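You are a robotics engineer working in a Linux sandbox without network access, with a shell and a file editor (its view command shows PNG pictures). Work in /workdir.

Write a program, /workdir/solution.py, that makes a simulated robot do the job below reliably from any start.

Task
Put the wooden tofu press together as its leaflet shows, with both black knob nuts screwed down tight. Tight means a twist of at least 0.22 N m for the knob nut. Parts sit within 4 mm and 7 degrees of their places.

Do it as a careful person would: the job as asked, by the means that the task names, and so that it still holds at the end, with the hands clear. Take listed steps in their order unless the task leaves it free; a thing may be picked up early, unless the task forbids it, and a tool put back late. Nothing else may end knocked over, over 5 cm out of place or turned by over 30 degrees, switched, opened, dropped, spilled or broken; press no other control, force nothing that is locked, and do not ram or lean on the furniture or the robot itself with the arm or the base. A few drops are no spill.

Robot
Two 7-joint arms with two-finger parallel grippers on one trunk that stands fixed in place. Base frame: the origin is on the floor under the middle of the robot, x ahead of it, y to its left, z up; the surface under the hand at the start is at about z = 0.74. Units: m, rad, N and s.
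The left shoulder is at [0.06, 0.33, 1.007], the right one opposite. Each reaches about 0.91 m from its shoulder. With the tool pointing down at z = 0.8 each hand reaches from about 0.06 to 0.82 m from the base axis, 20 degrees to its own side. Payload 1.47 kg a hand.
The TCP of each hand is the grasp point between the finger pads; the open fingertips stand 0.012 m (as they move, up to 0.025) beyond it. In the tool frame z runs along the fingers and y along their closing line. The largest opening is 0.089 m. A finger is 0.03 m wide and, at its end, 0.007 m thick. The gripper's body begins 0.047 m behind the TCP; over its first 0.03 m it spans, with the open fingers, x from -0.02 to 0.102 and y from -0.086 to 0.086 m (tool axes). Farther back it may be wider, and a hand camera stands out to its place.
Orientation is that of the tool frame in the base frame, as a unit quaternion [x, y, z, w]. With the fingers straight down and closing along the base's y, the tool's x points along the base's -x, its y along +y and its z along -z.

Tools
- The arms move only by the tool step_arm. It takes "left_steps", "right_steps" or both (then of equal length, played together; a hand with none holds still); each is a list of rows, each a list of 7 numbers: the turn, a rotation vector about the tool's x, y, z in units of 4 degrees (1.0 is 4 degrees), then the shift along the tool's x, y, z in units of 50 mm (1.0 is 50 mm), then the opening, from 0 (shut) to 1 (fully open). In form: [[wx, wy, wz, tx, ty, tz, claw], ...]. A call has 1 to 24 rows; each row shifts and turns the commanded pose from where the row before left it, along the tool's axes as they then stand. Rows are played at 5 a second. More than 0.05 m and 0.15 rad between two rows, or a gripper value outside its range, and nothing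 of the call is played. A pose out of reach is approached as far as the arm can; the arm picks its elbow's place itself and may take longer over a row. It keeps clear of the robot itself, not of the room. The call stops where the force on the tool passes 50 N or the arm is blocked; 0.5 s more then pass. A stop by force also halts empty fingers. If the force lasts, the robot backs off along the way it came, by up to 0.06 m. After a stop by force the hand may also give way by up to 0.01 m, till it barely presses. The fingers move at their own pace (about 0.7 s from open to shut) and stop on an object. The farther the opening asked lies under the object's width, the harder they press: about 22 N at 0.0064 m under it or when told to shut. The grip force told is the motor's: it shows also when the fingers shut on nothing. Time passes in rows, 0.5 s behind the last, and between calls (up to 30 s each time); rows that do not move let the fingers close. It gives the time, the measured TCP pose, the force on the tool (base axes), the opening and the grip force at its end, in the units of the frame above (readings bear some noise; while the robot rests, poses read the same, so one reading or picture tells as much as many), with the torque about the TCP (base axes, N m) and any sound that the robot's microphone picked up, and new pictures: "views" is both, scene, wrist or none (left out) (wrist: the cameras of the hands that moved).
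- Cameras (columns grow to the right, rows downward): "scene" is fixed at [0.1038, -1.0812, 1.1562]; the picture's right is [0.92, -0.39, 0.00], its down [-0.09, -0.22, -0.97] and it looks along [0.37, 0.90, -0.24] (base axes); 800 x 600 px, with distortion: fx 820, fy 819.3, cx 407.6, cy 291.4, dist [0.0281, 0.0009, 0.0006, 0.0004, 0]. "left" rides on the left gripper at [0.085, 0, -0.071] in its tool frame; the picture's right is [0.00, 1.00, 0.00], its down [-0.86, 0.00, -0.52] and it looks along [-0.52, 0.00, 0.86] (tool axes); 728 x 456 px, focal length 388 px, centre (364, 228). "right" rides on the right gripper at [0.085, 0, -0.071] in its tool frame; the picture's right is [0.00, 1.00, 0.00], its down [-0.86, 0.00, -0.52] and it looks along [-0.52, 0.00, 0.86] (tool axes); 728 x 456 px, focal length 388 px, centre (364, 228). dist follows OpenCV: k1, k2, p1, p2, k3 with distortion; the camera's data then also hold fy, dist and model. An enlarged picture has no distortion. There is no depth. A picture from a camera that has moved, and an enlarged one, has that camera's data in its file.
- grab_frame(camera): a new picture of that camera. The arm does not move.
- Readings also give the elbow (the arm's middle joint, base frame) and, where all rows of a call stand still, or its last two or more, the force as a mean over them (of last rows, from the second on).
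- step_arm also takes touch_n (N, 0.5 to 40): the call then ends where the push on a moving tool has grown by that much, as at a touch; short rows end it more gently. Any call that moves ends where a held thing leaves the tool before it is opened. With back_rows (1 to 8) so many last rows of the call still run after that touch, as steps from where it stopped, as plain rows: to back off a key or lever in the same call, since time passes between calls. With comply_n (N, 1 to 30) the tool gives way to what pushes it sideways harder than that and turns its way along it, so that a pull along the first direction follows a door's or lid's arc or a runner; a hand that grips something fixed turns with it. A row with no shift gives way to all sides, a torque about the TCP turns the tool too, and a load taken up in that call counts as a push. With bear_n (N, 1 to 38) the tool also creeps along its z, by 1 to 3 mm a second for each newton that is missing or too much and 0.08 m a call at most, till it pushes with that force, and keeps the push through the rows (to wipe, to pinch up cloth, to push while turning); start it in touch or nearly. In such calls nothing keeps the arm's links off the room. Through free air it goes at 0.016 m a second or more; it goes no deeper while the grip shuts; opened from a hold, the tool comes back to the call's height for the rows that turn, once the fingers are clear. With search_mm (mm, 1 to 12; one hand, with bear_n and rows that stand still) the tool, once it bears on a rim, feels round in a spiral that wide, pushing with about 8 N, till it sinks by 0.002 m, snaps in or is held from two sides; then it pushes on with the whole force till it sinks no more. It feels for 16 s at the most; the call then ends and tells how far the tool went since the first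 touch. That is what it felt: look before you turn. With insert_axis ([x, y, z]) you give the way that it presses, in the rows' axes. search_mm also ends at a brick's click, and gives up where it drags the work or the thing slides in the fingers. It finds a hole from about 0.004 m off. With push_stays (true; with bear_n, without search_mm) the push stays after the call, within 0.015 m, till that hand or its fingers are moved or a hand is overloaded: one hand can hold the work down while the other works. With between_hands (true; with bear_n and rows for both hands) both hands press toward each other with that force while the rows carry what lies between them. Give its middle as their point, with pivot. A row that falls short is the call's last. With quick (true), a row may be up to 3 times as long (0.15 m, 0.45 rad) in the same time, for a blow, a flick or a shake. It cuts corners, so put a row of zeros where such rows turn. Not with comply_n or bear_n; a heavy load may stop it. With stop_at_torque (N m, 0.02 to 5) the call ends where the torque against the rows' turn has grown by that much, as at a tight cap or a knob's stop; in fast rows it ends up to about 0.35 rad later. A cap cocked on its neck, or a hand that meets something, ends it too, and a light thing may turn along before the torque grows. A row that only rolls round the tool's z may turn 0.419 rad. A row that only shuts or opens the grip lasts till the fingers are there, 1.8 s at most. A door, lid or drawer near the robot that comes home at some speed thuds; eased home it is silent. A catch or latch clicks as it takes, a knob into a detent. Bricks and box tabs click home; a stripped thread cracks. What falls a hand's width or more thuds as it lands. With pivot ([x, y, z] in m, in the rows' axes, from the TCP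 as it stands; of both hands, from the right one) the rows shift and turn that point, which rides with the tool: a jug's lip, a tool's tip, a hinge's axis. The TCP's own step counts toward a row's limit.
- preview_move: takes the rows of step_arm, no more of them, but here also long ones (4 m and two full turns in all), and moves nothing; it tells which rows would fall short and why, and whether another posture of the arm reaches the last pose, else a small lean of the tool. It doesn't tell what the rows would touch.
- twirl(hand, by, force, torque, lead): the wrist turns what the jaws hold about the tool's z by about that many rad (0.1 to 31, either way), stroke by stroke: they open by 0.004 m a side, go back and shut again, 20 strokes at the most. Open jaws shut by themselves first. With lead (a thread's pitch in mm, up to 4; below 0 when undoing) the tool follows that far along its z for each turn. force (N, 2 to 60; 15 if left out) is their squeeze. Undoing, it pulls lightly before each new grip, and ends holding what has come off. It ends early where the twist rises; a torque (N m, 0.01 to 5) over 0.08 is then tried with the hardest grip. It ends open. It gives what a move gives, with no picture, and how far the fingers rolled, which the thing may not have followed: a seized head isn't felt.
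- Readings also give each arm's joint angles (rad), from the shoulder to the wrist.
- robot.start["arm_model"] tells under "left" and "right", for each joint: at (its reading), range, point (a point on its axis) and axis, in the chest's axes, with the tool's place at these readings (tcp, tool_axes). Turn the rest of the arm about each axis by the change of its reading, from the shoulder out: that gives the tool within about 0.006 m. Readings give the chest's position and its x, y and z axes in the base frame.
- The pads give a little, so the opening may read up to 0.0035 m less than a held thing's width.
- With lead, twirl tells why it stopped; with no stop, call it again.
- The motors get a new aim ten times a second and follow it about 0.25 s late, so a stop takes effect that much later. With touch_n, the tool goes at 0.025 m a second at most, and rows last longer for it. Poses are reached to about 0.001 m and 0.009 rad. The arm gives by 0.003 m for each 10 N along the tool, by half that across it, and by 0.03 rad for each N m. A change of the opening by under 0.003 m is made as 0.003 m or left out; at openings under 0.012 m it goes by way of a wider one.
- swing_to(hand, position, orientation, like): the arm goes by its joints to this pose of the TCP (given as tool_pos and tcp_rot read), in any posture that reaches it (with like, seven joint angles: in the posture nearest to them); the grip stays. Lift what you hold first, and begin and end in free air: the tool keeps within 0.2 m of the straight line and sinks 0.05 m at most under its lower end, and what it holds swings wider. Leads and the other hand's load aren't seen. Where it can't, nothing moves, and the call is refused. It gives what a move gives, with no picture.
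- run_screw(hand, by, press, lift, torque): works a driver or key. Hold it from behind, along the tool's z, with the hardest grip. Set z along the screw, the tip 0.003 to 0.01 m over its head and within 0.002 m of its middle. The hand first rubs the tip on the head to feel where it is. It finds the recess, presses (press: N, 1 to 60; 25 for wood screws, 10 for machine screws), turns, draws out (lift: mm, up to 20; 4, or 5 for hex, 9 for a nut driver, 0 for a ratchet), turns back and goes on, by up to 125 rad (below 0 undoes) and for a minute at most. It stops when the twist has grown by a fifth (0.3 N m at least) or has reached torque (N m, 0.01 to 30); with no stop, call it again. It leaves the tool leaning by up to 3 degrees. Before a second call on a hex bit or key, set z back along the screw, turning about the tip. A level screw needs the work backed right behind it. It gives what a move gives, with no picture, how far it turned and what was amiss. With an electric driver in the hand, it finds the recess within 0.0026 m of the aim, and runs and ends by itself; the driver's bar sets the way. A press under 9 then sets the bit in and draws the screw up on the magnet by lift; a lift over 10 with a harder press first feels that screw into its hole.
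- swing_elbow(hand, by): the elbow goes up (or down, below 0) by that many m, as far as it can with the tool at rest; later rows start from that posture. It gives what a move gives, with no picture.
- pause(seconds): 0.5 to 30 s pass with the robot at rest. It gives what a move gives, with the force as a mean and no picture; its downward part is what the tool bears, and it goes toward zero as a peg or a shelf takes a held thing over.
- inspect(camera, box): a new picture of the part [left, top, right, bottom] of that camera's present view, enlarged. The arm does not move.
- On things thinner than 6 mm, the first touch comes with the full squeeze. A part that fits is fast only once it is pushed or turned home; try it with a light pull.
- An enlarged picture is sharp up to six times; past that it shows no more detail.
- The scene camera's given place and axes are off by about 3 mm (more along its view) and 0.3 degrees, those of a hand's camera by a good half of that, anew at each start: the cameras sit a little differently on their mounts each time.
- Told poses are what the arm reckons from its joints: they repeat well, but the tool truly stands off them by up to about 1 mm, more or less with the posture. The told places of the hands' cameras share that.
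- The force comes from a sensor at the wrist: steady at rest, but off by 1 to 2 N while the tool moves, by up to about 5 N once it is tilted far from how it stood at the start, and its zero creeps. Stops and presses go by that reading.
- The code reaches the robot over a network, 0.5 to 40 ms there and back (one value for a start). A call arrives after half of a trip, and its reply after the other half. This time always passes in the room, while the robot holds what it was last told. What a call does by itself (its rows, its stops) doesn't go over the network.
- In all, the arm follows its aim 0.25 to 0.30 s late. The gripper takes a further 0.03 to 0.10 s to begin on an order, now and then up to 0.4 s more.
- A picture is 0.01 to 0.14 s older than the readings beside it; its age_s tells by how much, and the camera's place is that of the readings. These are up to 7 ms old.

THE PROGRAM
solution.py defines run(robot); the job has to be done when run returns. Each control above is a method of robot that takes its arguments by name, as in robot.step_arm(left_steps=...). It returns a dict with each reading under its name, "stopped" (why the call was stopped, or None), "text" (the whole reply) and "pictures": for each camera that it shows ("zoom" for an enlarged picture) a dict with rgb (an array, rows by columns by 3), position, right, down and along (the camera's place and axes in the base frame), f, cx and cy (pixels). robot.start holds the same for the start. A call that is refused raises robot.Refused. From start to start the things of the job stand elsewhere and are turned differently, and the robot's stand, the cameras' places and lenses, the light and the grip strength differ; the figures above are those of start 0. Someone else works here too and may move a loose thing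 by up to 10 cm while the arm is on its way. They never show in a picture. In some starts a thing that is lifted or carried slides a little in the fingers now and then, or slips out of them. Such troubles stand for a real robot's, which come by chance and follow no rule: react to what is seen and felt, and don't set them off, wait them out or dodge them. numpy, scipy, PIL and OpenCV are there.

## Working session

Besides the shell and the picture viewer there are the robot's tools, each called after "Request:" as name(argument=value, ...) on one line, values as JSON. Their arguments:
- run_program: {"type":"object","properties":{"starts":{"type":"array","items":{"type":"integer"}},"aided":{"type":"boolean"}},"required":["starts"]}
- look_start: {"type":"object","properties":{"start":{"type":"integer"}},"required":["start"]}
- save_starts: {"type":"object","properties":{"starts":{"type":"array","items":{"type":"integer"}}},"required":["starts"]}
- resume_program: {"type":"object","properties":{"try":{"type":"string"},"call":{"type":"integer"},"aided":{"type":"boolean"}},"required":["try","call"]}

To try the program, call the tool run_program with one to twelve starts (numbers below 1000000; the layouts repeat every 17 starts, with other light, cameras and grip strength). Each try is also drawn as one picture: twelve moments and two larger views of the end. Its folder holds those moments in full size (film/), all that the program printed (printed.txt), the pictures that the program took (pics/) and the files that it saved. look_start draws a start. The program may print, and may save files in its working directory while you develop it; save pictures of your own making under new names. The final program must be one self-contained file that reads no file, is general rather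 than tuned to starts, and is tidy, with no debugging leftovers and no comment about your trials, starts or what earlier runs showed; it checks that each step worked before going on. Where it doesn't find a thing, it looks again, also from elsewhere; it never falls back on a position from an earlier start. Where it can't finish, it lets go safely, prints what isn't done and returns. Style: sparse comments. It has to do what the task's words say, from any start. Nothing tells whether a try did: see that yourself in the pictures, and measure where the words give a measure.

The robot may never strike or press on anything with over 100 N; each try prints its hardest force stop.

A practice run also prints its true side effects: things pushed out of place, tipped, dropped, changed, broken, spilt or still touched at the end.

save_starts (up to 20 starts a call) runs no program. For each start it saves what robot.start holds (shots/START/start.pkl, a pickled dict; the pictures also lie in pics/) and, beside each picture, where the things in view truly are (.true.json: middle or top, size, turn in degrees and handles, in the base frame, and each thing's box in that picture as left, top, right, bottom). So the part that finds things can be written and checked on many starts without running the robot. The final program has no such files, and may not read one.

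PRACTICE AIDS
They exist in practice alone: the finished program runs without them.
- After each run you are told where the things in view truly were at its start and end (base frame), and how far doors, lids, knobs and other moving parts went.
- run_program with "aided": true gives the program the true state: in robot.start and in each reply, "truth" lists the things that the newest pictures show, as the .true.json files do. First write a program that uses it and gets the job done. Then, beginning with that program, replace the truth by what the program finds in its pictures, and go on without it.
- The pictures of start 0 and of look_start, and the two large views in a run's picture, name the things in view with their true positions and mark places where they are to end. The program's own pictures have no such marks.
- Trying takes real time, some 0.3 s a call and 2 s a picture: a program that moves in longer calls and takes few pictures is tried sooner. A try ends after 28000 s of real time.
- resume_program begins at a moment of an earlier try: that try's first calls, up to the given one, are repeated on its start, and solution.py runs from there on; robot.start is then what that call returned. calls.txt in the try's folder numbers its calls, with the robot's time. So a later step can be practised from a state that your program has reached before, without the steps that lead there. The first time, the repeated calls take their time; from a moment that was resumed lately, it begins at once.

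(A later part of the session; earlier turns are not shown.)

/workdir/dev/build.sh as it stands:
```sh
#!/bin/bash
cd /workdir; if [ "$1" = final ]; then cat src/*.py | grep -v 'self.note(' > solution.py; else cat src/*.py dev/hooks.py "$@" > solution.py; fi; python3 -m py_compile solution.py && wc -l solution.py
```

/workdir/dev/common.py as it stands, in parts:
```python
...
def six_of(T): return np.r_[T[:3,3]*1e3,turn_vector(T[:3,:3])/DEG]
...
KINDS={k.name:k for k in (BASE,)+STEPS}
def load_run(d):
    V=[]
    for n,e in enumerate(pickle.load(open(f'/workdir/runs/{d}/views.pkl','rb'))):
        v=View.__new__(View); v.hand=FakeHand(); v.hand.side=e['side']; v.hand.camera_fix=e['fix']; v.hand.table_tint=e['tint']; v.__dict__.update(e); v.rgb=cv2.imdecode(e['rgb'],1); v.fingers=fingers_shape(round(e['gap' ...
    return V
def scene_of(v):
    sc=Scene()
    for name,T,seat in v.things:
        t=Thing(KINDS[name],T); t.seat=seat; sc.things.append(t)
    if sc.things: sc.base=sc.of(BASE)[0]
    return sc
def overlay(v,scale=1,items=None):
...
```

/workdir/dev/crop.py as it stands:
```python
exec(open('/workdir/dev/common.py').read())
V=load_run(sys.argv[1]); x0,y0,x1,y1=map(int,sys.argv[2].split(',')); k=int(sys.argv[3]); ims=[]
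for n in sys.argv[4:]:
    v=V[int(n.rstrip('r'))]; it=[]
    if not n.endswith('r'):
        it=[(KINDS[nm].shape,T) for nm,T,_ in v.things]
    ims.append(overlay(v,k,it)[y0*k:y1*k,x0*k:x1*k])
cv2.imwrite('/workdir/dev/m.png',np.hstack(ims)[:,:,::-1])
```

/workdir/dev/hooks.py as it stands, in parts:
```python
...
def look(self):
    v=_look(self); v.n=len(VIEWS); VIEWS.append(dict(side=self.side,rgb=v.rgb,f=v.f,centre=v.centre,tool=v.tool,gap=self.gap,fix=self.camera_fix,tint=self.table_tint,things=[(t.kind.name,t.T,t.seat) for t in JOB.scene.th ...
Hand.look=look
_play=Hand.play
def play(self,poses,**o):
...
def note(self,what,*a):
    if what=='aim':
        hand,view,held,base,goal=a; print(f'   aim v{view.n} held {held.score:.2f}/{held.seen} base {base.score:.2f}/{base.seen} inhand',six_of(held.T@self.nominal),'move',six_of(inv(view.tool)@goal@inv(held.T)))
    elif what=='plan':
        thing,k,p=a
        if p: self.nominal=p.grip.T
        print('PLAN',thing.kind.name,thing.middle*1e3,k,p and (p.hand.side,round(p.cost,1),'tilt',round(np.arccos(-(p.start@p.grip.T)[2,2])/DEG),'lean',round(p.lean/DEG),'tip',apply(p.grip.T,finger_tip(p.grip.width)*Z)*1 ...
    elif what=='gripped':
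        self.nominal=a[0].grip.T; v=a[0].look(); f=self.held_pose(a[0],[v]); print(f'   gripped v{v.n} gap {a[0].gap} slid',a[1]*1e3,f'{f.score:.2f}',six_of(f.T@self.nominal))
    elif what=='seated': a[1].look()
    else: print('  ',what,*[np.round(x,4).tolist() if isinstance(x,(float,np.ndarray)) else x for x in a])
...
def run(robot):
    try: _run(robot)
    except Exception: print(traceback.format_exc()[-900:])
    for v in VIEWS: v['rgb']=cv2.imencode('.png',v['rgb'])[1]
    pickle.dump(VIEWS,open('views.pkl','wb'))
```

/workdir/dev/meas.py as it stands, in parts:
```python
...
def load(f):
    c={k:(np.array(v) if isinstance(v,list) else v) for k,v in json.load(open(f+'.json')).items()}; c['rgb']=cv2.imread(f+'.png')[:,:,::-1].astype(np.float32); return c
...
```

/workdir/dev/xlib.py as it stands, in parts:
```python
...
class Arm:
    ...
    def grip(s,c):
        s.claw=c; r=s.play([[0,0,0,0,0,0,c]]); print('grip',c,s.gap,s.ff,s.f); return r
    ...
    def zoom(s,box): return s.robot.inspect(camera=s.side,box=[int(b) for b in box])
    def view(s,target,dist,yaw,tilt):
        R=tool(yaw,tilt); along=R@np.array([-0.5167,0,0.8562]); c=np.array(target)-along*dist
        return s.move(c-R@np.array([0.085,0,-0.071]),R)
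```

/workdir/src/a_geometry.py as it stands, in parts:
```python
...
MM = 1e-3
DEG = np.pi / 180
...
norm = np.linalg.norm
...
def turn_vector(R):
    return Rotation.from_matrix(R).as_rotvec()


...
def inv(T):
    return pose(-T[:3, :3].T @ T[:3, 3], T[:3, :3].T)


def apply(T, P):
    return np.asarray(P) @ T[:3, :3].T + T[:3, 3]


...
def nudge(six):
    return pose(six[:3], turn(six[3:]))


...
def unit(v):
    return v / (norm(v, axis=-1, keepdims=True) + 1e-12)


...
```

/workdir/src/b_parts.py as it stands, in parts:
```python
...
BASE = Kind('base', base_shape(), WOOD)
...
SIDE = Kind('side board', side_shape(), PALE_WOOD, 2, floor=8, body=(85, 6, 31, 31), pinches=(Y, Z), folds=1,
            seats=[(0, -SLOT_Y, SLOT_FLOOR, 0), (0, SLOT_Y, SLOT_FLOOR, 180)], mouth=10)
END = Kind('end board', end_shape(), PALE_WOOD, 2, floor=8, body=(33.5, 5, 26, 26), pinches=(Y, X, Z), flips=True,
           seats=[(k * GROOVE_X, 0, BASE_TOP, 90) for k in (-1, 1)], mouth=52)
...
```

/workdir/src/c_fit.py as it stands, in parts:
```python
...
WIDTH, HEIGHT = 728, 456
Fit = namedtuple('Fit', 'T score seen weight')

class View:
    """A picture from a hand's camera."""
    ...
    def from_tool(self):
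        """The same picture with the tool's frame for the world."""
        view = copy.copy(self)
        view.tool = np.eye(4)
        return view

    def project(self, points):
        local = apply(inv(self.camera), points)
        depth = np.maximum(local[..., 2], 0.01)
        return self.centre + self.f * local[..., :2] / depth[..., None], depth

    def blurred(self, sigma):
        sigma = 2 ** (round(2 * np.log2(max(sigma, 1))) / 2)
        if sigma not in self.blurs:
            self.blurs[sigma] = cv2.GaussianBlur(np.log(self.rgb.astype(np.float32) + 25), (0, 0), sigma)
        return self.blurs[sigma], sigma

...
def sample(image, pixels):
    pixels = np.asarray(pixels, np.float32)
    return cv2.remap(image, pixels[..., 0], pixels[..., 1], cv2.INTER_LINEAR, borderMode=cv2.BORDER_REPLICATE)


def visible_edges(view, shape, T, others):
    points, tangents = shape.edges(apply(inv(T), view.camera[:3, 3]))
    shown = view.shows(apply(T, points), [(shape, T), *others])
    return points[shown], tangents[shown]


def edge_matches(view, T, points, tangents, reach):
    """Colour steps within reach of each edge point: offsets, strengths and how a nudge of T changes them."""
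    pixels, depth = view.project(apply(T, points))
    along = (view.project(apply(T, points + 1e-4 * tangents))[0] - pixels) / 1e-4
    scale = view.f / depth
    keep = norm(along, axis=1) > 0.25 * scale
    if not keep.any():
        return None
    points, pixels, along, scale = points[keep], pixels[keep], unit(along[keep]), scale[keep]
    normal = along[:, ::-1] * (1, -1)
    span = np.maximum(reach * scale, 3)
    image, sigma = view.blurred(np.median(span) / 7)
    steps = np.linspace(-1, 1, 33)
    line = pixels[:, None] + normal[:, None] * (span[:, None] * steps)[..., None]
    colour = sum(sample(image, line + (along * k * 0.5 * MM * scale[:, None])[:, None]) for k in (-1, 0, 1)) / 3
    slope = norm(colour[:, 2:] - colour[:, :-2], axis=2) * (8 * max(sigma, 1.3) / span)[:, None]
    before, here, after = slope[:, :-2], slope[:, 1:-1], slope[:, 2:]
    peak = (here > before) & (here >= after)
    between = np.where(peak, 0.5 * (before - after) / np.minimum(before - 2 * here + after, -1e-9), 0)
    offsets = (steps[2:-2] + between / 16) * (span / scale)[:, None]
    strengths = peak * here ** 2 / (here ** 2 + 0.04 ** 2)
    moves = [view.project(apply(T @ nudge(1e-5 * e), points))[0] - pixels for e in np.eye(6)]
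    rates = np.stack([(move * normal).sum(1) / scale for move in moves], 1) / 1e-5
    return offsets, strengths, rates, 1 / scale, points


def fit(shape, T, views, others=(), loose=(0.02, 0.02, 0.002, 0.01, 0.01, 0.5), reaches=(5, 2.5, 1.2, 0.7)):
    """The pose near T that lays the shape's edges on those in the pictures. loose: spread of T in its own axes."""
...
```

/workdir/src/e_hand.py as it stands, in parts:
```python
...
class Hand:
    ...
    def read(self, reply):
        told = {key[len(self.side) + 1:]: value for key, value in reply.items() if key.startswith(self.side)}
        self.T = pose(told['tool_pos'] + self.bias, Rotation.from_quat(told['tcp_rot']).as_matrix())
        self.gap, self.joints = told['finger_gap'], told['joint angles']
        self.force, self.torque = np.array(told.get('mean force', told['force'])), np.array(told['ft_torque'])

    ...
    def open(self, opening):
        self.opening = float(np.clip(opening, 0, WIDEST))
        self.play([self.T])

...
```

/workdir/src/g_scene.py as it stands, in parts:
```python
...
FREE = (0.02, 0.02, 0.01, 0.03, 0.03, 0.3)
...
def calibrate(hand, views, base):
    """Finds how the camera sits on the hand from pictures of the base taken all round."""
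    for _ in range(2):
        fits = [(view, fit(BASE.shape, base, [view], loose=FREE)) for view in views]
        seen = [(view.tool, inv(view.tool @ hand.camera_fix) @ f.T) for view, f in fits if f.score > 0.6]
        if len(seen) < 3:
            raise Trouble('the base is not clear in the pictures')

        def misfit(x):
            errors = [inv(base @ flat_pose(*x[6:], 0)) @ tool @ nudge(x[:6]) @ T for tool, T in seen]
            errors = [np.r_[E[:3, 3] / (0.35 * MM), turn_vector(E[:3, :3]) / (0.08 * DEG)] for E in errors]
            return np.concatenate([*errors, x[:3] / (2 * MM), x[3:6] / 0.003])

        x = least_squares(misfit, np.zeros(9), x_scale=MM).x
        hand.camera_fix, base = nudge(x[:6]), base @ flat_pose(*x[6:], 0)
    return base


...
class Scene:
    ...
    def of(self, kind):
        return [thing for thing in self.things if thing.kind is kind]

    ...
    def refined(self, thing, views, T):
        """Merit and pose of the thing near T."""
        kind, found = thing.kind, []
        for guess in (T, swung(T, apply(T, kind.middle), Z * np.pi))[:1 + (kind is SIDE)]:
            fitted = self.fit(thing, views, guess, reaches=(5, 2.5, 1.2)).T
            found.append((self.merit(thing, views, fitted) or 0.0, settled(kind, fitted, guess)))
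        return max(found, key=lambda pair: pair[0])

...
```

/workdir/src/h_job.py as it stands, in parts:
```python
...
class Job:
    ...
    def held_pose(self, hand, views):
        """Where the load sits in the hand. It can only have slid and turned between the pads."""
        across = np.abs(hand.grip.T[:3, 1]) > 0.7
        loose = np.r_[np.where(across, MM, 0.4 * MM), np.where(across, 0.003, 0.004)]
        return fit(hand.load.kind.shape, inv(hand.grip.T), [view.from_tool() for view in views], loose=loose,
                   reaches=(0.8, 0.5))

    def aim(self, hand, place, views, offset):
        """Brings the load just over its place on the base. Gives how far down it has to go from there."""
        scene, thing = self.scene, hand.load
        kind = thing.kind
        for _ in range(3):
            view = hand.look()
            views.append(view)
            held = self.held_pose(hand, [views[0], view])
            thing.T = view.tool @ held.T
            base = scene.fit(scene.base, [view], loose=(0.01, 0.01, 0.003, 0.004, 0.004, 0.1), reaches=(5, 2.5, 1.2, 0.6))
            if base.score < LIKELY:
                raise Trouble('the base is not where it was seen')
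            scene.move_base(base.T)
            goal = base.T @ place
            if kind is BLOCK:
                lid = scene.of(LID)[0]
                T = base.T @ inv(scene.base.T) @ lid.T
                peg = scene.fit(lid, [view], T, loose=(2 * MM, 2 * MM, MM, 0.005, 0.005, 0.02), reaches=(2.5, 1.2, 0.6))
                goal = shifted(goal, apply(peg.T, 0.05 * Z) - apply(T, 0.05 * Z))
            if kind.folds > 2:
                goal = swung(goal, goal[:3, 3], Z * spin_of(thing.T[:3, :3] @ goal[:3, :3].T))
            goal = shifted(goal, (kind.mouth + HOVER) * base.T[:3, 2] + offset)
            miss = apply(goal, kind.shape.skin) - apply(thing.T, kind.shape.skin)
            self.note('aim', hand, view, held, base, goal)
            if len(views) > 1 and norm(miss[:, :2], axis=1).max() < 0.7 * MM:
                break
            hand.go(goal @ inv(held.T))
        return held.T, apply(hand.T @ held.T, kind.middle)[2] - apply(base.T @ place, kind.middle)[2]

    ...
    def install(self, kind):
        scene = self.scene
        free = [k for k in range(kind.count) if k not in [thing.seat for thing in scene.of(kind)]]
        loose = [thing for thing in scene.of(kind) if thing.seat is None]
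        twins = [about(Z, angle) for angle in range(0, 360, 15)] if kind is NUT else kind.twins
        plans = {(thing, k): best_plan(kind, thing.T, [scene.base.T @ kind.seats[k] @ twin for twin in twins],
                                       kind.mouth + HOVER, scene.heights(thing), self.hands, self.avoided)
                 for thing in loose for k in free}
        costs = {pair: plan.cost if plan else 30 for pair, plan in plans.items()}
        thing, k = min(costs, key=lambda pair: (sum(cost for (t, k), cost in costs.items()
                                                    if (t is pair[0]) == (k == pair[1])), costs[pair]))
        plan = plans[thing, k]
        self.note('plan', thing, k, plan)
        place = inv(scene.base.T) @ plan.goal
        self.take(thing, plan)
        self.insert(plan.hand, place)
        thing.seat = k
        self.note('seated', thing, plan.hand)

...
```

Request:
run_program(starts=[0])

```text
start 0: the program ran to its end; ended at 275 s after 196 calls; force stops 0; side effects: tp side1 is still touched; picture: runs/012_start0/film.png
truly, at the start (base frame, m): tofu press base middle [0.653, 0.032, 0.811], turned -106.0 degrees; ribbed drain board middle [0.516, 0.245, 0.749], turned 66.0 degrees; grooved side board middle [0.676, 0.3, 0.779], turned -70.0 degrees; end board middle [0.647, 0.237, 0.774], turned -70.0 degrees; grooved side board middle [0.721, 0.316, 0.779], turned -70.0 degrees; end board middle [0.614, 0.331, 0.774], turned -70.0 degrees; pressing lid middle [0.472, -0.18, 0.767], turned -95.0 degrees; round pressing block middle [0.476, -0.294, 0.753], turned 168.0 degrees; stop sleeve middle [0.618, -0.157, 0.79], turned 101.0 degrees; stop sleeve middle [0.629, -0.22, 0.79], turned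 101.0 degrees; cross bar middle [0.498, 0.018, 0.749], turned -90.0 degrees; knob nut middle [0.701, -0.196, 0.749], turned 103.0 degrees; knob nut middle [0.541, -0.197, 0.749], turned -5.0 degrees; baked mooncake middle [0.527, -0.395, 0.761], turned -100.0 degrees; green peg stand middle [0.623, -0.188, 0.755], turned -79.0 degrees; cooling board middle [0.572, -0.395, 0.745], turned -90.0 degrees
truly, at the end (base frame, m): tofu press base middle [0.653, 0.032, 0.811], turned -106.0 degrees; ribbed drain board middle [0.653, 0.032, 0.768], turned 74.0 degrees; grooved side board middle [0.618, 0.042, 0.785], turned 74.0 degrees; end board middle [0.647, 0.237, 0.774], turned -70.0 degrees; grooved side board middle [0.687, 0.025, 0.802], turned -106.0 degrees; end board middle [0.614, 0.331, 0.774], turned -70.0 degrees; pressing lid middle [0.472, -0.18, 0.767], turned -95.0 degrees; round pressing block middle [0.476, -0.294, 0.753], turned 168.0 degrees; stop sleeve middle [0.618, -0.157, 0.79], turned 101.0 degrees; stop sleeve middle [0.629, -0.22, 0.79], turned 101.0 degrees; cross bar middle [0.498, 0.018, 0.749], turned -90.0 degrees; knob nut middle [0.701, -0.196, 0.749], turned 103.0 degrees; knob nut middle [0.541, -0.197, 0.749], turned -5.0 degrees; tofu press leaflet middle [0.896, -0.05, 0.873], turned -91.0 degrees; green peg stand middle [0.623, -0.188, 0.755], turned -79.0 degrees; green drying rack middle [0.676, 0.3, 0.751], turned -70.0 degrees
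truly, parts that move: red gift box left front ear turns from 90 (shut) to 0 (open) degrees: -0 at the start, -0 to -0 on the way, -0 at the end; red gift box front wall turns from 90 (shut) to 0 (open) degrees: 0 at the start, 0 to 0 on the way, 0 at the end; red gift box left outer wall turns from 90 (shut) to 0 (open) degrees: -0 at the start, -0 to -0 on the way, -0 at the end
25  0.11 -0.06  0.07] move [ 4.74  9.47 20.4   0.06 -0.16 -0.63]
   aim v27 held 0.84/114 base 0.89/96 inhand [ 0.25  0.07  0.18 -0.02 -0.07  0.07] move [ 0.06 -1.07 -0.1  -0.02 -0.19  0.39]
   aim v28 held 0.84/114 base 0.91/104 inhand [ 0.17  0.07  0.21  0.04 -0.06  0.04] move [-0.14  0.6  -0.35 -0.1   0.15  0.2 ]
   down 0.0039 [-0.3, 0.1, 1.0]
   aim v29 held 0.90/114 base 0.90/102 inhand [-0.03  0.11  0.25  0.04 -0.04  0.01] move [ 0.32  0.07  1.   -0.04  0.21  0.13]
   aim v30 held 0.89/114 base 0.90/105 inhand [-0.06  0.11  0.23  0.06 -0.03  0.01] move [-0.54  0.03  0.73  0.02 -0.27  0.11]
   aim v31 held 0.90/114 base 0.92/101 inhand [-0.13  0.08  0.3   0.03 -0.04  0.06] move [-0.06  0.21 -0.09 -0.02  0.21  0.05]
   down 0.0046 [-0.5, 0.1, 0.7]
   aim v32 held 0.85/114 base 0.90/103 inhand [ 0.03  0.1   0.18  0.06 -0.03  0.06] move [-0.15  0.48 -1.18 -0.02  0.23  0.1 ]
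   aim v33 held 0.85/114 base 0.86/98 inhand [-0.24  0.07  0.07  0.03  0.02  0.1 ] move [ 0.5  -0.12 -0.17  0.11 -0.14 -0.33]
   aim v34 held 0.84/114 base 0.90/106 inhand [-0.21  0.08  0.06  0.05  0.02  0.05] move [-0.75 -0.03  0.18  0.02 -0.21 -0.1 ]
   down 0.005 [-0.6, -2.6, 1.0]
   aim v35 held 0.85/114 base 0.93/100 inhand [-0.13  0.05  0.15 -0.04 -0.01  0.07] move [-0.01  0.79  0.55  0.09  0.36 -0.01]
   aim v36 held 0.85/114 base 0.86/104 inhand [-0.04  0.01  0.19  0.02 -0.03  0.14] move [-0.44 -0.22  0.03  0.12 -0.24 -0.3 ]
   aim v37 held 0.83/114 base 0.88/101 inhand [ 0.09  0.11  0.28  0.05 -0.06  0.05] move [-0.56 -0.35 -0.03  0.09 -0.24 -0.17]
   down 0.0109 [-0.7, 0.0, -0.1]
   aim v38 held 0.88/114 base 0.90/102 inhand [-0.15  0.11  0.22  0.06 -0.02  0.07] move [ 0.23 -0.12  0.72 -0.11  0.21  0.55]
   aim v39 held 0.85/114 base 0.91/104 inhand [-0.03  0.15  0.27  0.1  -0.04  0.02] move [-0.21  0.11 -0.22 -0.02  0.11 -0.28]
   down 0.0079 [-0.7, 0.0, 0.9]
   aim v40 held 0.84/114 base 0.90/103 inhand [ 0.07  0.15  0.23  0.09 -0.05 -0.  ] move [-0.42  0.02 -0.37 -0.03 -0.06 -0.13]
   down 0.0078 [-0.6, 0.2, 0.7]
Traceback (most recent call last):
  File "solution.py", line 1338, in run
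    try: _run(robot)
         ~~~~^^^^^^^
  File "solution.py", line 1293, in run
    job.install(kind)
    ~~~~~~~~~~~^^^^^^
  File "solution.py", line 1280, in install
    self.insert(plan.hand, place)
    ~~~~~~~~~~~^^^^^^^^^^^^^^^^^^
  File "solution.py", line 1263, in insert
    raise Trouble(f'the {thing.kind.name} does not go in')
<run_path>.Trouble: the side board does not go in
```

```bash
cd /workdir && head -22 runs/012_start0/printed.txt | cut -c1-200; python3 dev/crop.py 012_start0 270,0,460,456 2 24r 25r 28r 40r
```

```text
PLAN drain board [515.45 245.62 749.  ] 0 ('left', np.float64(2.9), 'tilt', 0, 'lean', 0, 'tip', array([22.,  0., 11.]))
   refined v12 drain board 0.98 [0.58 0.02 0.08]
   gripped v13 gap 0.0508 slid [ 0.49 -0.   -0.03] 0.94 [-0.12  0.03  0.79 -0.    0.12 -0.02]
   aim v14 held 0.95/686 base 0.90/220 inhand [-0.11  0.06  0.84  0.02  0.15 -0.03] move [ 8.62  9.56  5.83  0.11 -0.2   0.33]
   aim v15 held 0.94/686 base 0.95/190 inhand [-0.11  0.04  0.82 -0.01  0.14 -0.01] move [ 0.52  0.52 -0.27 -0.11  0.28 -0.18]
   aim v16 held 0.94/686 base 0.96/190 inhand [-0.12  0.04  0.82 -0.02  0.17 -0.02] move [-0.06 -0.07  0.3  -0.01 -0.15  0.35]
   down -0.0011 [-1.1, 0.4, 3.6]
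PLAN side board [675.63 299.66 779.  ] 1 ('left', np.float64(0.7), 'tilt', 10, 'lean', 0, 'tip', array([-14.,   0.,  38.]))
   refined v18 side board 0.96 [0.27 0.25 0.15]
   gripped v19 gap 0.0121 slid [ 0.02 -0.    1.23] 0.98 [-0.26  0.15 -0.02 -0.01  0.04  0.03]
   aim v20 held 0.96/114 base 0.92/289 inhand [-0.35  0.11 -0.1   0.03  0.06  0.01] move [ 4.9   9.69 22.08  0.12 -0.09  0.11]
   aim v21 held 0.98/114 base 0.93/227 inhand [-0.44  0.13 -0.03 -0.04  0.06 -0.  ] move [ 1.35  0.34 -0.54 -0.06  0.39  0.14]
   aim v22 held 0.98/114 base 0.94/233 inhand [-0.39  0.14 -0.05 -0.03  0.06  0.01] move [-0.74  0.08 -0.18  0.01 -0.1   0.12]
   down 0.0007 [-0.9, -0.9, 0.5]
PLAN side board [720.91 315.22 779.  ] 0 ('left', np.float64(1.3), 'tilt', 10, 'lean', 0, 'tip', array([-14.,   0.,  38.]))
   refined v24 side board 0.91 [-0.24  0.14  0.04]
   gripped v25 gap 0.0121 slid [-0.26  0.   -0.38] 0.91 [ 0.28  0.05  0.09 -0.   -0.05  0.  ]
   aim v26 held 0.86/114 base 0.85/158 inhand [ 0.12  0.07  0.25  0.11 -0.06  0.07] move [ 4.74  9.47 20.4   0.06 -0.16 -0.63]
   aim v27 held 0.84/114 base 0.89/96 inhand [ 0.25  0.07  0.18 -0.02 -0.07  0.07] move [ 0.06 -1.07 -0.1  -0.02 -0.19  0.39]
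   aim v28 held 0.84/114 base 0.91/104 inhand [ 0.17  0.07  0.21  0.04 -0.06  0.04] move [-0.14  0.6  -0.35 -0.1   0.15  0.2 ]
   down 0.0039 [-0.3, 0.1, 1.0]
   aim v29 held 0.90/114 base 0.90/102 inhand [-0.03  0.11  0.25  0.04 -0.04  0.01] move [ 0.32  0.07  1.   -0.04  0.21  0.13]
```

View /workdir/dev/m.png

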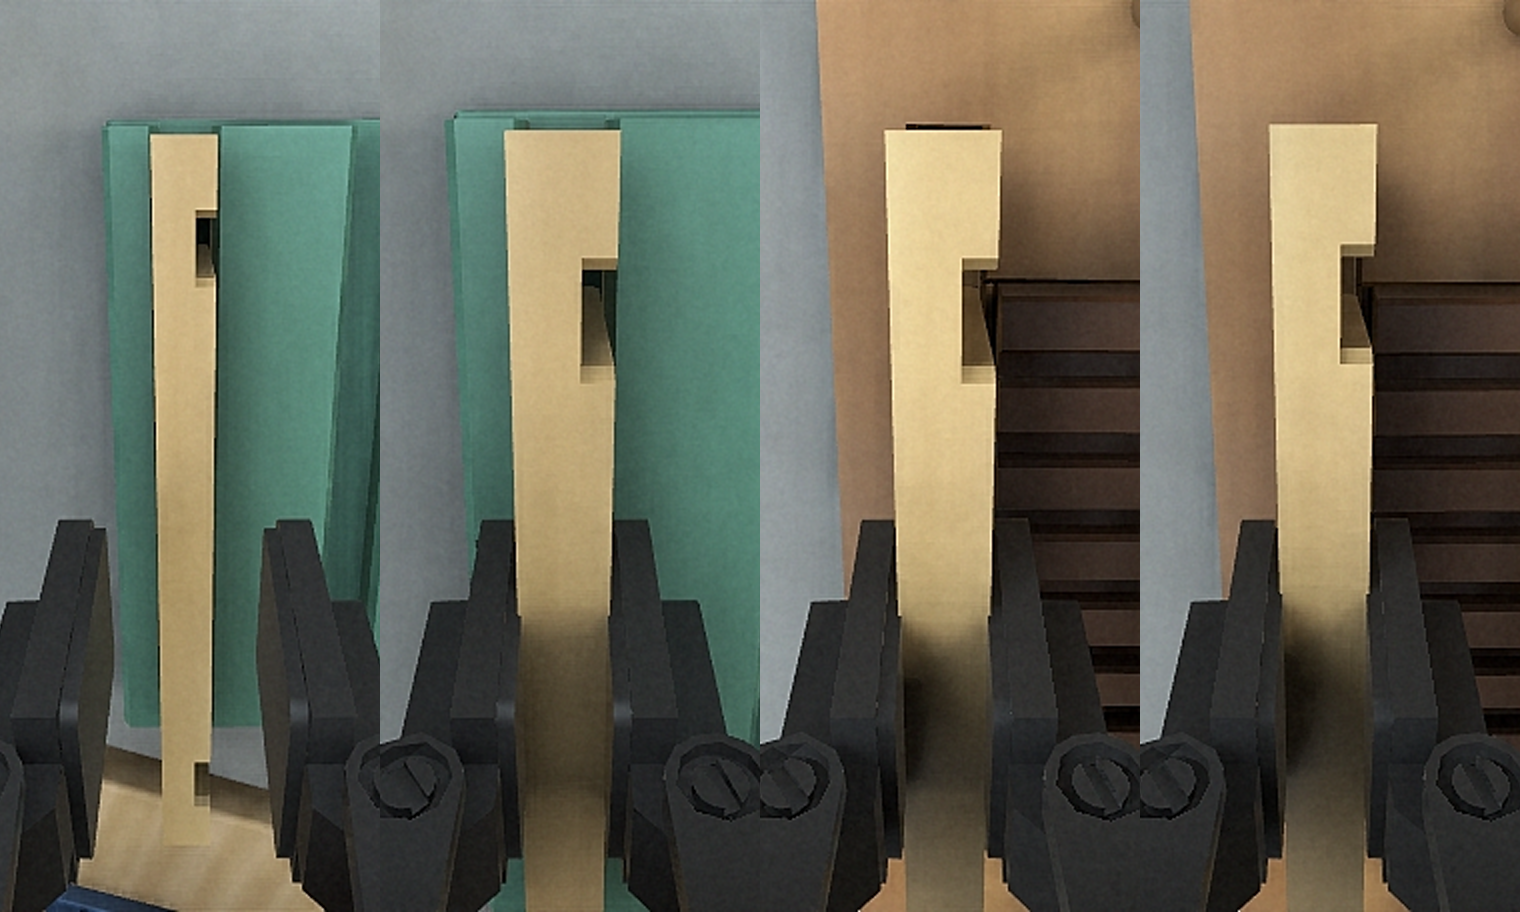

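```bash
cd /workdir && cat > dev/t1.py <<'E'
exec(open('/workdir/dev/common.py').read())
V=load_run('012_start0')
ims=[]
for n in (19,22,25,28,29,40):
    v=V[n]; name,G=v.load; k=KINDS[name]; H=inv(G)
    for loose,re in (((.4*MM,MM,.4*MM,.004,.003,.004),(.8,.5)),((3*MM,MM,3*MM,.004,.05,.004),(2,1,.5,.4,.4))):
        f=fit(k.shape,H,[v.from_tool()],loose=loose,reaches=re)
        C=np.linalg.inv(f.weight+np.diag(1/np.square(loose)))
        print(n,round(f.score,2),'in part axes',six_of(inv(H)@f.T),'sd',np.sqrt(np.diag(C))*np.r_[[1e3]*3,[1/DEG]*3])
    if n in(19,25,28): ims.append(overlay(v.from_tool(),4,[(k.shape,H)])[200:1100,1230:1690])
cv2.imwrite('/workdir/dev/m.png',np.hstack(ims)[:,:,::-1])
for n in (18,24):
    v=V[n]; sc=scene_of(v)
    for t in sc.of(SIDE):
        if t.seat is None:
            f=sc.fit(t,[v],reaches=(5,2.5,1.2,.7,.5)); print(n,round(f.score,2),six_of(inv(t.T)@f.T),t.T[:3,3])
            f=sc.fit(t,[v],loose=(.01,.01,.01,.01,.02,.1),reaches=(5,2.5,1.2,.7,.5)); print(n,round(f.score,2),six_of(inv(t.T)@f.T))
E
python3 dev/t1.py
```

```text
19 0.98 in part axes [ 0.21  0.14 -0.03  0.    0.04 -0.03] sd [0.18 0.23 0.32 0.17 0.15 0.13]
19 0.98 in part axes [ 0.41  0.13 -0.45 -0.    0.06 -0.01] sd [1.39 0.23 1.43 0.17 1.3  0.13]
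22 0.99 in part axes [0.23 0.16 0.02 0.02 0.05 0.01] sd [0.18 0.23 0.32 0.17 0.15 0.13]
22 0.99 in part axes [ 0.29  0.15 -0.21  0.01  0.18  0.01] sd [1.39 0.23 1.42 0.17 1.29 0.13]
25 0.91 in part axes [-0.23  0.05 -0.03  0.   -0.05 -0.  ] sd [0.18 0.24 0.32 0.19 0.15 0.13]
25 0.97 in part axes [ 1.14 -0.03 -1.3   0.01  0.35 -0.04] sd [1.39 0.23 1.4  0.18 1.28 0.13]
28 0.83 in part axes [ 0.09  0.07 -0.13 -0.   -0.01 -0.  ] sd [0.2  0.24 0.33 0.18 0.15 0.13]
28 0.97 in part axes [ 1.63  0.06 -0.57 -0.01 -0.05 -0.03] sd [1.39 0.24 1.4  0.19 1.29 0.13]
29 0.93 in part axes [ 0.12  0.11 -0.26  0.01 -0.02 -0.07] sd [0.19 0.23 0.33 0.17 0.15 0.13]
29 0.99 in part axes [ 1.7   0.14 -1.36  0.02 -0.99 -0.  ] sd [1.4  0.23 1.44 0.17 1.31 0.13]
40 0.87 in part axes [ 0.    0.22 -0.12 -0.03 -0.02  0.01] sd [0.2  0.23 0.34 0.17 0.15 0.13]
40 0.98 in part axes [ 2.77  0.07 -3.83 -0.   -1.81 -0.01] sd [1.43 0.23 1.49 0.17 1.33 0.13]
18 0.96 [ 0.22  0.3  -0.82  0.    0.01  0.18] [0.68 0.3  0.75]
18 0.97 [ 0.6   0.33 -1.38  0.07 -0.04  0.15]
18 0.98 [ 1.29  0.42 -0.53 -0.    0.01  0.11] [0.72 0.32 0.75]
18 0.98 [ 1.19  0.28 -0.79 -0.03  0.1   0.03]
24 0.91 [-0.26  0.19  0.07 -0.   -0.01  0.07] [0.72 0.32 0.75]
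24 0.92 [ 0.99  0.12 -1.05 -0.01  0.03  0.03]
```

View /workdir/dev/m.png

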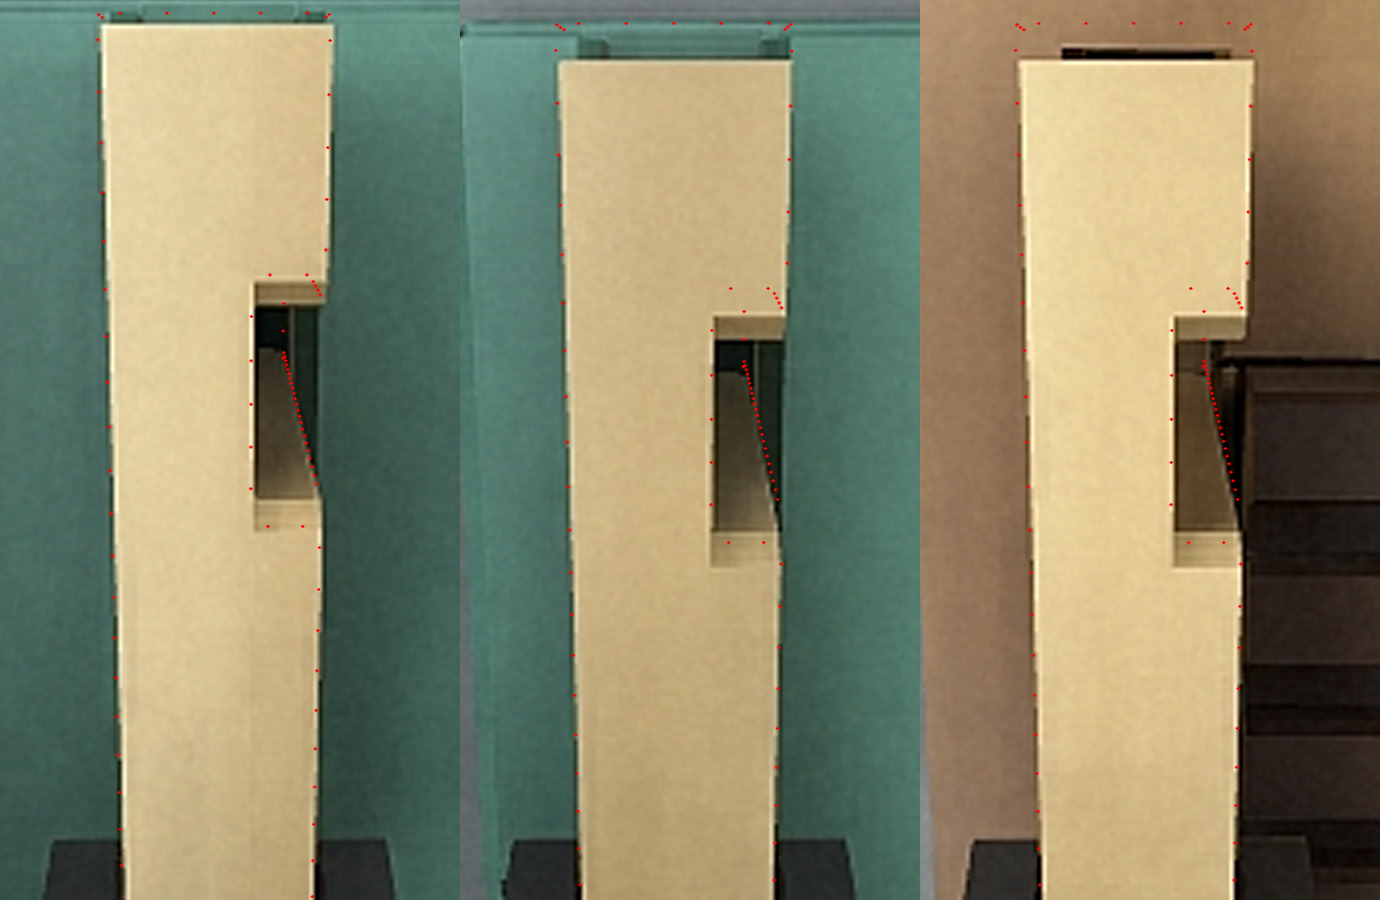

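```bash
cd /workdir && python3 - <<'E'
p='src/c_fit.py'; s=open(p).read()
a=s.index('def edge_matches')
s=s[:a]+'''def edge_matches(view, T, points, tangents, reach, sharp):
    """Colour steps within reach of each edge point: offsets, strengths and how a nudge of T changes them."""
    pixels, depth = view.project(apply(T, points))
    along = (view.project(apply(T, points + 1e-4 * tangents))[0] - pixels) / 1e-4
    scale = view.f / depth
    keep = norm(along, axis=1) > 0.25 * scale
    if not keep.any():
        return None
    points, pixels, along, scale = points[keep], pixels[keep], unit(along[keep]), scale[keep]
    normal = along[:, ::-1] * (1, -1)
    span, n = np.maximum(reach * scale, 3), 32 if sharp else 16
    image, sigma = view.blurred(1 if sharp else np.median(span) / 7)
    steps = np.arange(-n, n + 1) / n
    line = pixels[:, None] + normal[:, None] * (span[:, None] * steps)[..., None]
    colour = sum(sample(image, line + (along * k * 0.5 * MM * scale[:, None])[:, None]) for k in (-1, 0, 1)) / 3
    slope = norm(colour[:, 2:] - colour[:, :-2], axis=2) * (0.5 * n * max(sigma, 1.3) / span)[:, None]
    before, here, after = slope[:, :-2], slope[:, 1:-1], slope[:, 2:]
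    peak = (here > before) & (here >= after)
    part = np.where(peak, 0.5 * (before - after) / np.minimum(before - 2 * here + after, -1e-9), 0)
    offsets = (steps[2:-2] + part / n) * (span / scale)[:, None]
    strengths = peak * here ** 2 / (here ** 2 + 0.04 ** 2)
    best = np.argsort(-strengths, axis=1)[:, :6]
    moves = [view.project(apply(T @ nudge(1e-5 * e), points))[0] - pixels for e in np.eye(6)]
    rates = np.stack([(move * normal).sum(1) / scale for move in moves], 1) / 1e-5
    return np.take_along_axis(offsets, best, 1), np.take_along_axis(strengths, best, 1), rates, 1 / scale


def fit(shape, T, views, others, loose, reaches=(5, 2.5, 1.2), scan=0, guess=None):
    """The pose near T that lays the shape's edges on those in the pictures.

    loose: spread of T in its own axes. reaches: how far each round looks for edges, in mm. scan: a further round
    tries shifts of up to so many mm, which tells the shape's edges from others that run beside them.
    """
    start, loose, T = T, np.array(loose), T if guess is None else guess
    for reach, wide in [(reach * MM, False) for reach in reaches] + [(scan * MM, True), (0.7 * MM, False)] * (scan > 0):
        found = [edge_matches(v, T, *visible_edges(v, shape, T, others), reach, wide) for v in views]
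        found = [f for f in found if f is not None]
        if not found:
            return Fit(start, 0.0, 0)
        offsets, strengths, rates, pixel = map(np.concatenate, zip(*found))
        rates = rates * loose
        so_far = np.r_[(inv(start) @ T)[:3, 3], turn_vector(start[:3, :3].T @ T[:3, :3])] / loose
        tries, sigmas = np.zeros((1, 6)), reach * np.array([0.6, 0.5, 0.4, 0.3, 0.25, 0.2, 0.2])
        if wide:
            ways = np.vstack([np.linalg.svd(rates.T @ rates)[2], np.eye(6)])
            ways /= np.abs(ways @ rates.T).max(1, keepdims=True) + 1e-9
            tries = np.vstack([tries, *(ways * by for by in np.arange(0.25 * MM - reach, reach, 0.5 * MM))])
            tries, sigmas = tries[norm(tries + so_far, axis=1) < norm(so_far) + 5], np.array([0.4, 0.3, 0.2, 0.2]) * MM
        for sigma in sigmas:
            sigma = np.maximum(sigma, 0.6 * pixel)
            w = strengths * np.exp(-0.5 * np.square((offsets - (tries @ rates.T)[..., None]) / sigma[:, None]))
            total = w.sum(2)
            target = (w * offsets).sum(2) / (total + 1e-9)
            trust = total / (total + 0.3) / (2 * sigma) ** 2
            weight = rates.T @ (rates * trust[..., None]) + np.eye(6)
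            tries = np.linalg.solve(weight, ((trust * target) @ rates - so_far)[..., None])[..., 0]
        best = tries[np.argmax(np.log(w.max(2) + 0.3).sum(1) / 4 - np.square(tries + so_far).sum(1) / 2)]
        T = T @ nudge(best * loose)
    near = np.abs(offsets - (rates @ best)[:, None]) < np.maximum(0.35 * MM, 0.8 * pixel)[:, None]
    return Fit(T, float((strengths * near).max(1).mean()), len(offsets))
'''
s=s.replace("Fit = namedtuple('Fit', 'T score seen weight')","Fit = namedtuple('Fit', 'T score seen')")
open(p,'w').write(s)
p='src/g_scene.py'; s=open(p).read()
s=s.replace("fit(BASE.shape, base, [view], loose=FREE)","fit(BASE.shape, base, [view], (), FREE, (5, 2.5, 1.2, 0.7))")
s=s.replace("self.fit(thing, views, guess, reaches=(5, 2.5, 1.2)).T","self.fit(thing, views, guess, scan=3 * (len(views) == 1)).T")
open(p,'w').write(s)
E
cat > dev/t1.py <<'E'
exec(open('/workdir/dev/common.py').read())
def test(run,ns,ref=None):
  V=load_run(run)
  for n in ns:
    v=V[n]; name,G=v.load; k=KINDS[name]; H=inv(G); out=''
    for loose in ((.7*MM,MM,.7*MM,.004,.004,.004),(5*MM,MM,5*MM,.004,.08,.004)):
        t=time.time(); f=fit(k.shape,H,[v.from_tool()],(),loose,(1.2,),scan=4)
        out+=f' | {f.score:.2f} {six_of(inv(H)@f.T)[[0,1,2,4]]}'
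    print(run,n,name,out,f'{time.time()-t:.2f}s')
test('012_start0',(13,15,19,22,25,26,27,28,29,40))
test('011_start0',(27,28,29,30,31,34,36))
for run,ns in (('012_start0',(18,24)),('011_start0',(26,)),('009_start0',(27,))):
  V=load_run(run)
  for n in ns:
    v=V[n]; sc=scene_of(v)
    for t in sc.of(SIDE)+sc.of(END):
        if t.seat is None:
            f=sc.fit(t,[v],scan=3); g=sc.fit(t,[v]); print(n,t.kind.name,round(f.score,2),f.seen,six_of(inv(t.T)@f.T)[[0,1,2,5]],round(g.score,2),six_of(inv(t.T)@g.T)[[0,1,2,5]])
E
python3 dev/t1.py
```

```text
012_start0 13 drain board  | 0.94 [ 0.05  0.02 -0.79  0.14] | 0.94 [ 0.03  0.03 -0.79  0.22] 0.03s
012_start0 15 drain board  | 0.93 [ 0.04  0.04 -0.79  0.15] | 0.93 [ 0.02  0.05 -0.8   0.19] 0.03s
012_start0 19 side board  | 0.99 [ 0.34  0.13 -0.09  0.03] | 0.99 [ 0.5   0.11 -0.07 -0.08] 0.01s
012_start0 22 side board  | 0.99 [0.39 0.09 0.03 0.05] | 1.00 [ 0.56  0.07 -0.26 -0.08] 0.01s
012_start0 25 side board  | 0.90 [-0.2   0.08 -0.06 -0.03] | 0.97 [ 1.25  0.05 -0.94  0.23] 0.01s
012_start0 26 side board  | 0.85 [-0.36  0.02 -0.22 -0.06] | 0.96 [ 1.33  0.1  -1.32  0.35] 0.01s
012_start0 27 side board  | 0.98 [ 1.15  0.13 -0.03  0.13] | 0.99 [ 0.95  0.08 -1.52  0.68] 0.01s
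012_start0 28 side board  | 0.96 [ 1.11  0.15 -0.15  0.12] | 0.97 [ 1.99  0.03 -0.11 -0.39] 0.01s
012_start0 29 side board  | 0.96 [ 0.27  0.07 -0.54 -0.03] | 0.99 [ 2.36  0.15 -0.75 -1.69] 0.01s
012_start0 40 side board  | 0.84 [ 0.05  0.34 -0.31 -0.03] | 0.99 [ 3.17  0.04 -4.15 -2.2 ] 0.01s
011_start0 27 end board  | 0.92 [ 0.45 -0.1   0.39 -0.02] | 0.96 [-0.23 -0.08  2.51 -1.27] 0.01s
011_start0 28 end board  | 0.91 [ 0.39 -0.1   0.19  0.03] | 0.97 [-0.74 -0.11  2.46 -0.24] 0.01s
011_start0 29 end board  | 0.91 [ 0.32 -0.13  0.38  0.01] | 0.94 [ 0.91 -0.12  1.58 -2.05] 0.01s
011_start0 30 end board  | 0.90 [ 0.96 -0.12  0.25  0.05] | 0.90 [ 1.46 -0.1   0.2  -0.46] 0.01s
011_start0 31 end board  | 0.83 [-0.56 -0.18 -0.05 -0.02] | 0.93 [ 2.06 -0.2   1.27 -1.18] 0.01s
011_start0 34 end board  | 0.89 [-0.18 -0.16  0.32 -0.05] | 0.93 [ 2.68 -0.13  1.2  -2.01] 0.01s
011_start0 36 end board  | 0.87 [-0.35 -0.13 -0.22 -0.04] | 0.89 [ 0.53 -0.16 -1.56 -1.08] 0.01s
18 side board 0.96 165 [ 0.42  0.29 -0.92  0.14] 0.96 [ 0.37  0.25 -0.79  0.15]
18 side board 0.98 116 [ 1.23  0.48 -0.33  0.1 ] 0.98 [ 1.24  0.47 -0.33  0.08]
18 end board 0.98 27 [-0.65 -0.04  0.02  0.11] 0.98 [-0.78 -0.19 -0.02 -0.02]
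18 end board 0.93 182 [ 0.24  0.24 -0.91  0.13] 0.93 [ 0.28  0.15 -0.44  0.18]
24 side board 0.92 164 [ 1.    0.14 -0.67  0.09] 0.91 [-0.21  0.14  0.15  0.03]
24 end board 0.95 201 [-0.04  0.29 -0.93  0.28] 0.95 [-0.21  0.15 -0.74  0.32]
24 end board 0.96 201 [ 0.4   0.32 -1.15  0.1 ] 0.96 [ 0.38  0.28 -1.08  0.1 ]
26 end board 0.95 161 [0.03 0.3  0.14 0.31] 0.94 [-0.38  0.24 -0.15 -0.  ]
26 end board 0.92 103 [-3.08  0.24  0.01  0.03] 0.94 [-3.01  0.27 -0.12  0.14]
27 end board 0.97 161 [-0.65  0.17  0.15  0.02] 0.97 [-0.87  0.29  0.76  0.07]
27 end board 0.97 97 [-0.81 -0.2  -0.16 -0.61] 0.94 [-0.89 -0.35 -0.14 -0.9 ]
```

```bash
cd /workdir && for f in runs/004_start0/pics/003_zoom.json runs/004_start0/pics/007_zoom.json; do cat $f | tr -d '\n ' | cut -c1-600; echo; done; grep -n "inspect" runs/004_start0/calls.txt | head -5 | cut -c1-200; python3 -c "
import cv2,glob
for f in sorted(glob.glob('runs/004_start0/pics/*zoom.png'))[:6]: print(cv2.imread(f).shape)"; grep -n "zoom" runs/004_start0/solution.py | head
```

```text
{"position":[0.1038,-1.0812,1.1562],"right":[0.9227,-0.3856,0.0],"down":[-0.0918,-0.2196,-0.9713],"along":[0.3745,0.8961,-0.238],"f":2264.0,"cx":404.5,"cy":631.4,"age_s":0.047}

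{"position":[0.1038,-1.0812,1.1562],"right":[0.9227,-0.3856,0.0],"down":[-0.0918,-0.2196,-0.9713],"along":[0.3745,0.8961,-0.238],"f":2735.4,"cx":405.3,"cy":672.2,"age_s":0.03}

3:3 3.6 s inspect
6:6 7.8 s inspect
9:9 9.0 s inspect
12:12 10.1 s inspect
15:15 11.1 s inspect
(602, 800, 3)
(602, 800, 3)
(602, 800, 3)
(602, 800, 3)
(602, 800, 3)
(602, 800, 3)
34:    def zoom(s,box): return s.robot.inspect(camera=s.side,box=[int(b) for b in box])
40:def szoom(robot,P,w):
47:    R.move(P,tool(-22.6)); szoom(robot,[0.45,-0.25,1.07],290)
50:        R.grip(c); szoom(robot,[0.45,-0.25,1.06],240); R.pic()
59:    R.view([0.541,-0.197,0.75],0.2,-180,10); R.zoom([304,190,424,266])
60:    R.view([0.476,-0.294,0.755],0.2,-180,10); R.zoom([294,184,434,272])
62:    R.view([0.472,-0.18,0.765],0.2,-185,-25); R.zoom([224,140,504,316])
63:    R.view([0.476,-0.294,0.755],0.2,-180,-25); R.zoom([294,184,434,272])
65:    R.view([0.618,-0.157,0.83],0.2,-90,10); R.zoom([304,190,424,266])
66:    R.view([0.498,-0.085,0.758],0.2,-90,10); R.zoom([304,190,424,266])
```

```bash
cd /workdir && python3 - <<'E'
p='src/h_job.py'; s=open(p).read()
a=s.index('        across = np.abs(hand.grip'); b=s.index('    def aim')
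s=s[:a]+'''        upright = np.abs((hand.T @ inv(hand.grip.T))[2, :3]) > 0.7
        loose = np.r_[np.where(upright, 0.7 * MM, 1.5 * MM), [0.004] * 3]
        return fit(hand.load.kind.shape, inv(hand.grip.T), [view.from_tool() for view in views], (), loose, (), scan=3)

'''+s[b:]
s=s.replace("reaches=(5, 2.5, 1.2, 0.6))","scan=2)").replace("reaches=(2.5, 1.2, 0.6))","scan=2)")
s=s.replace('''        thing.seat = k
''','''        thing.seat = k
''')
open(p,'w').write(s)
p='dev/hooks.py'; s=open(p).read()
s=s.replace('''_play=Hand.play''','''def tiles(self):
    for y in (0,152,304):
        v=View(self.robot.inspect(camera=self.side,box=[243,y,485,y+152])['pictures']['zoom'],self); ZOOMS.append(dict(side=self.side,rgb=v.rgb,f=v.f,centre=v.centre,tool=v.tool,gap=self.gap,fix=self.camera_fix,tint=self.table_tint,things=[],of=len(VIEWS)-1,load=(self.load.kind.name,self.grip.T)))
ZOOMS=[]
_play=Hand.play''')
s=s.replace("v=a[0].look(); f=","v=a[0].look(); tiles(a[0]); f=")
s=s.replace("    for v in VIEWS: v","    VIEWS.extend(ZOOMS)\n    for v in VIEWS: v")
open(p,'w').write(s)
E
dev/build.sh
```

```text
1356 solution.py
```

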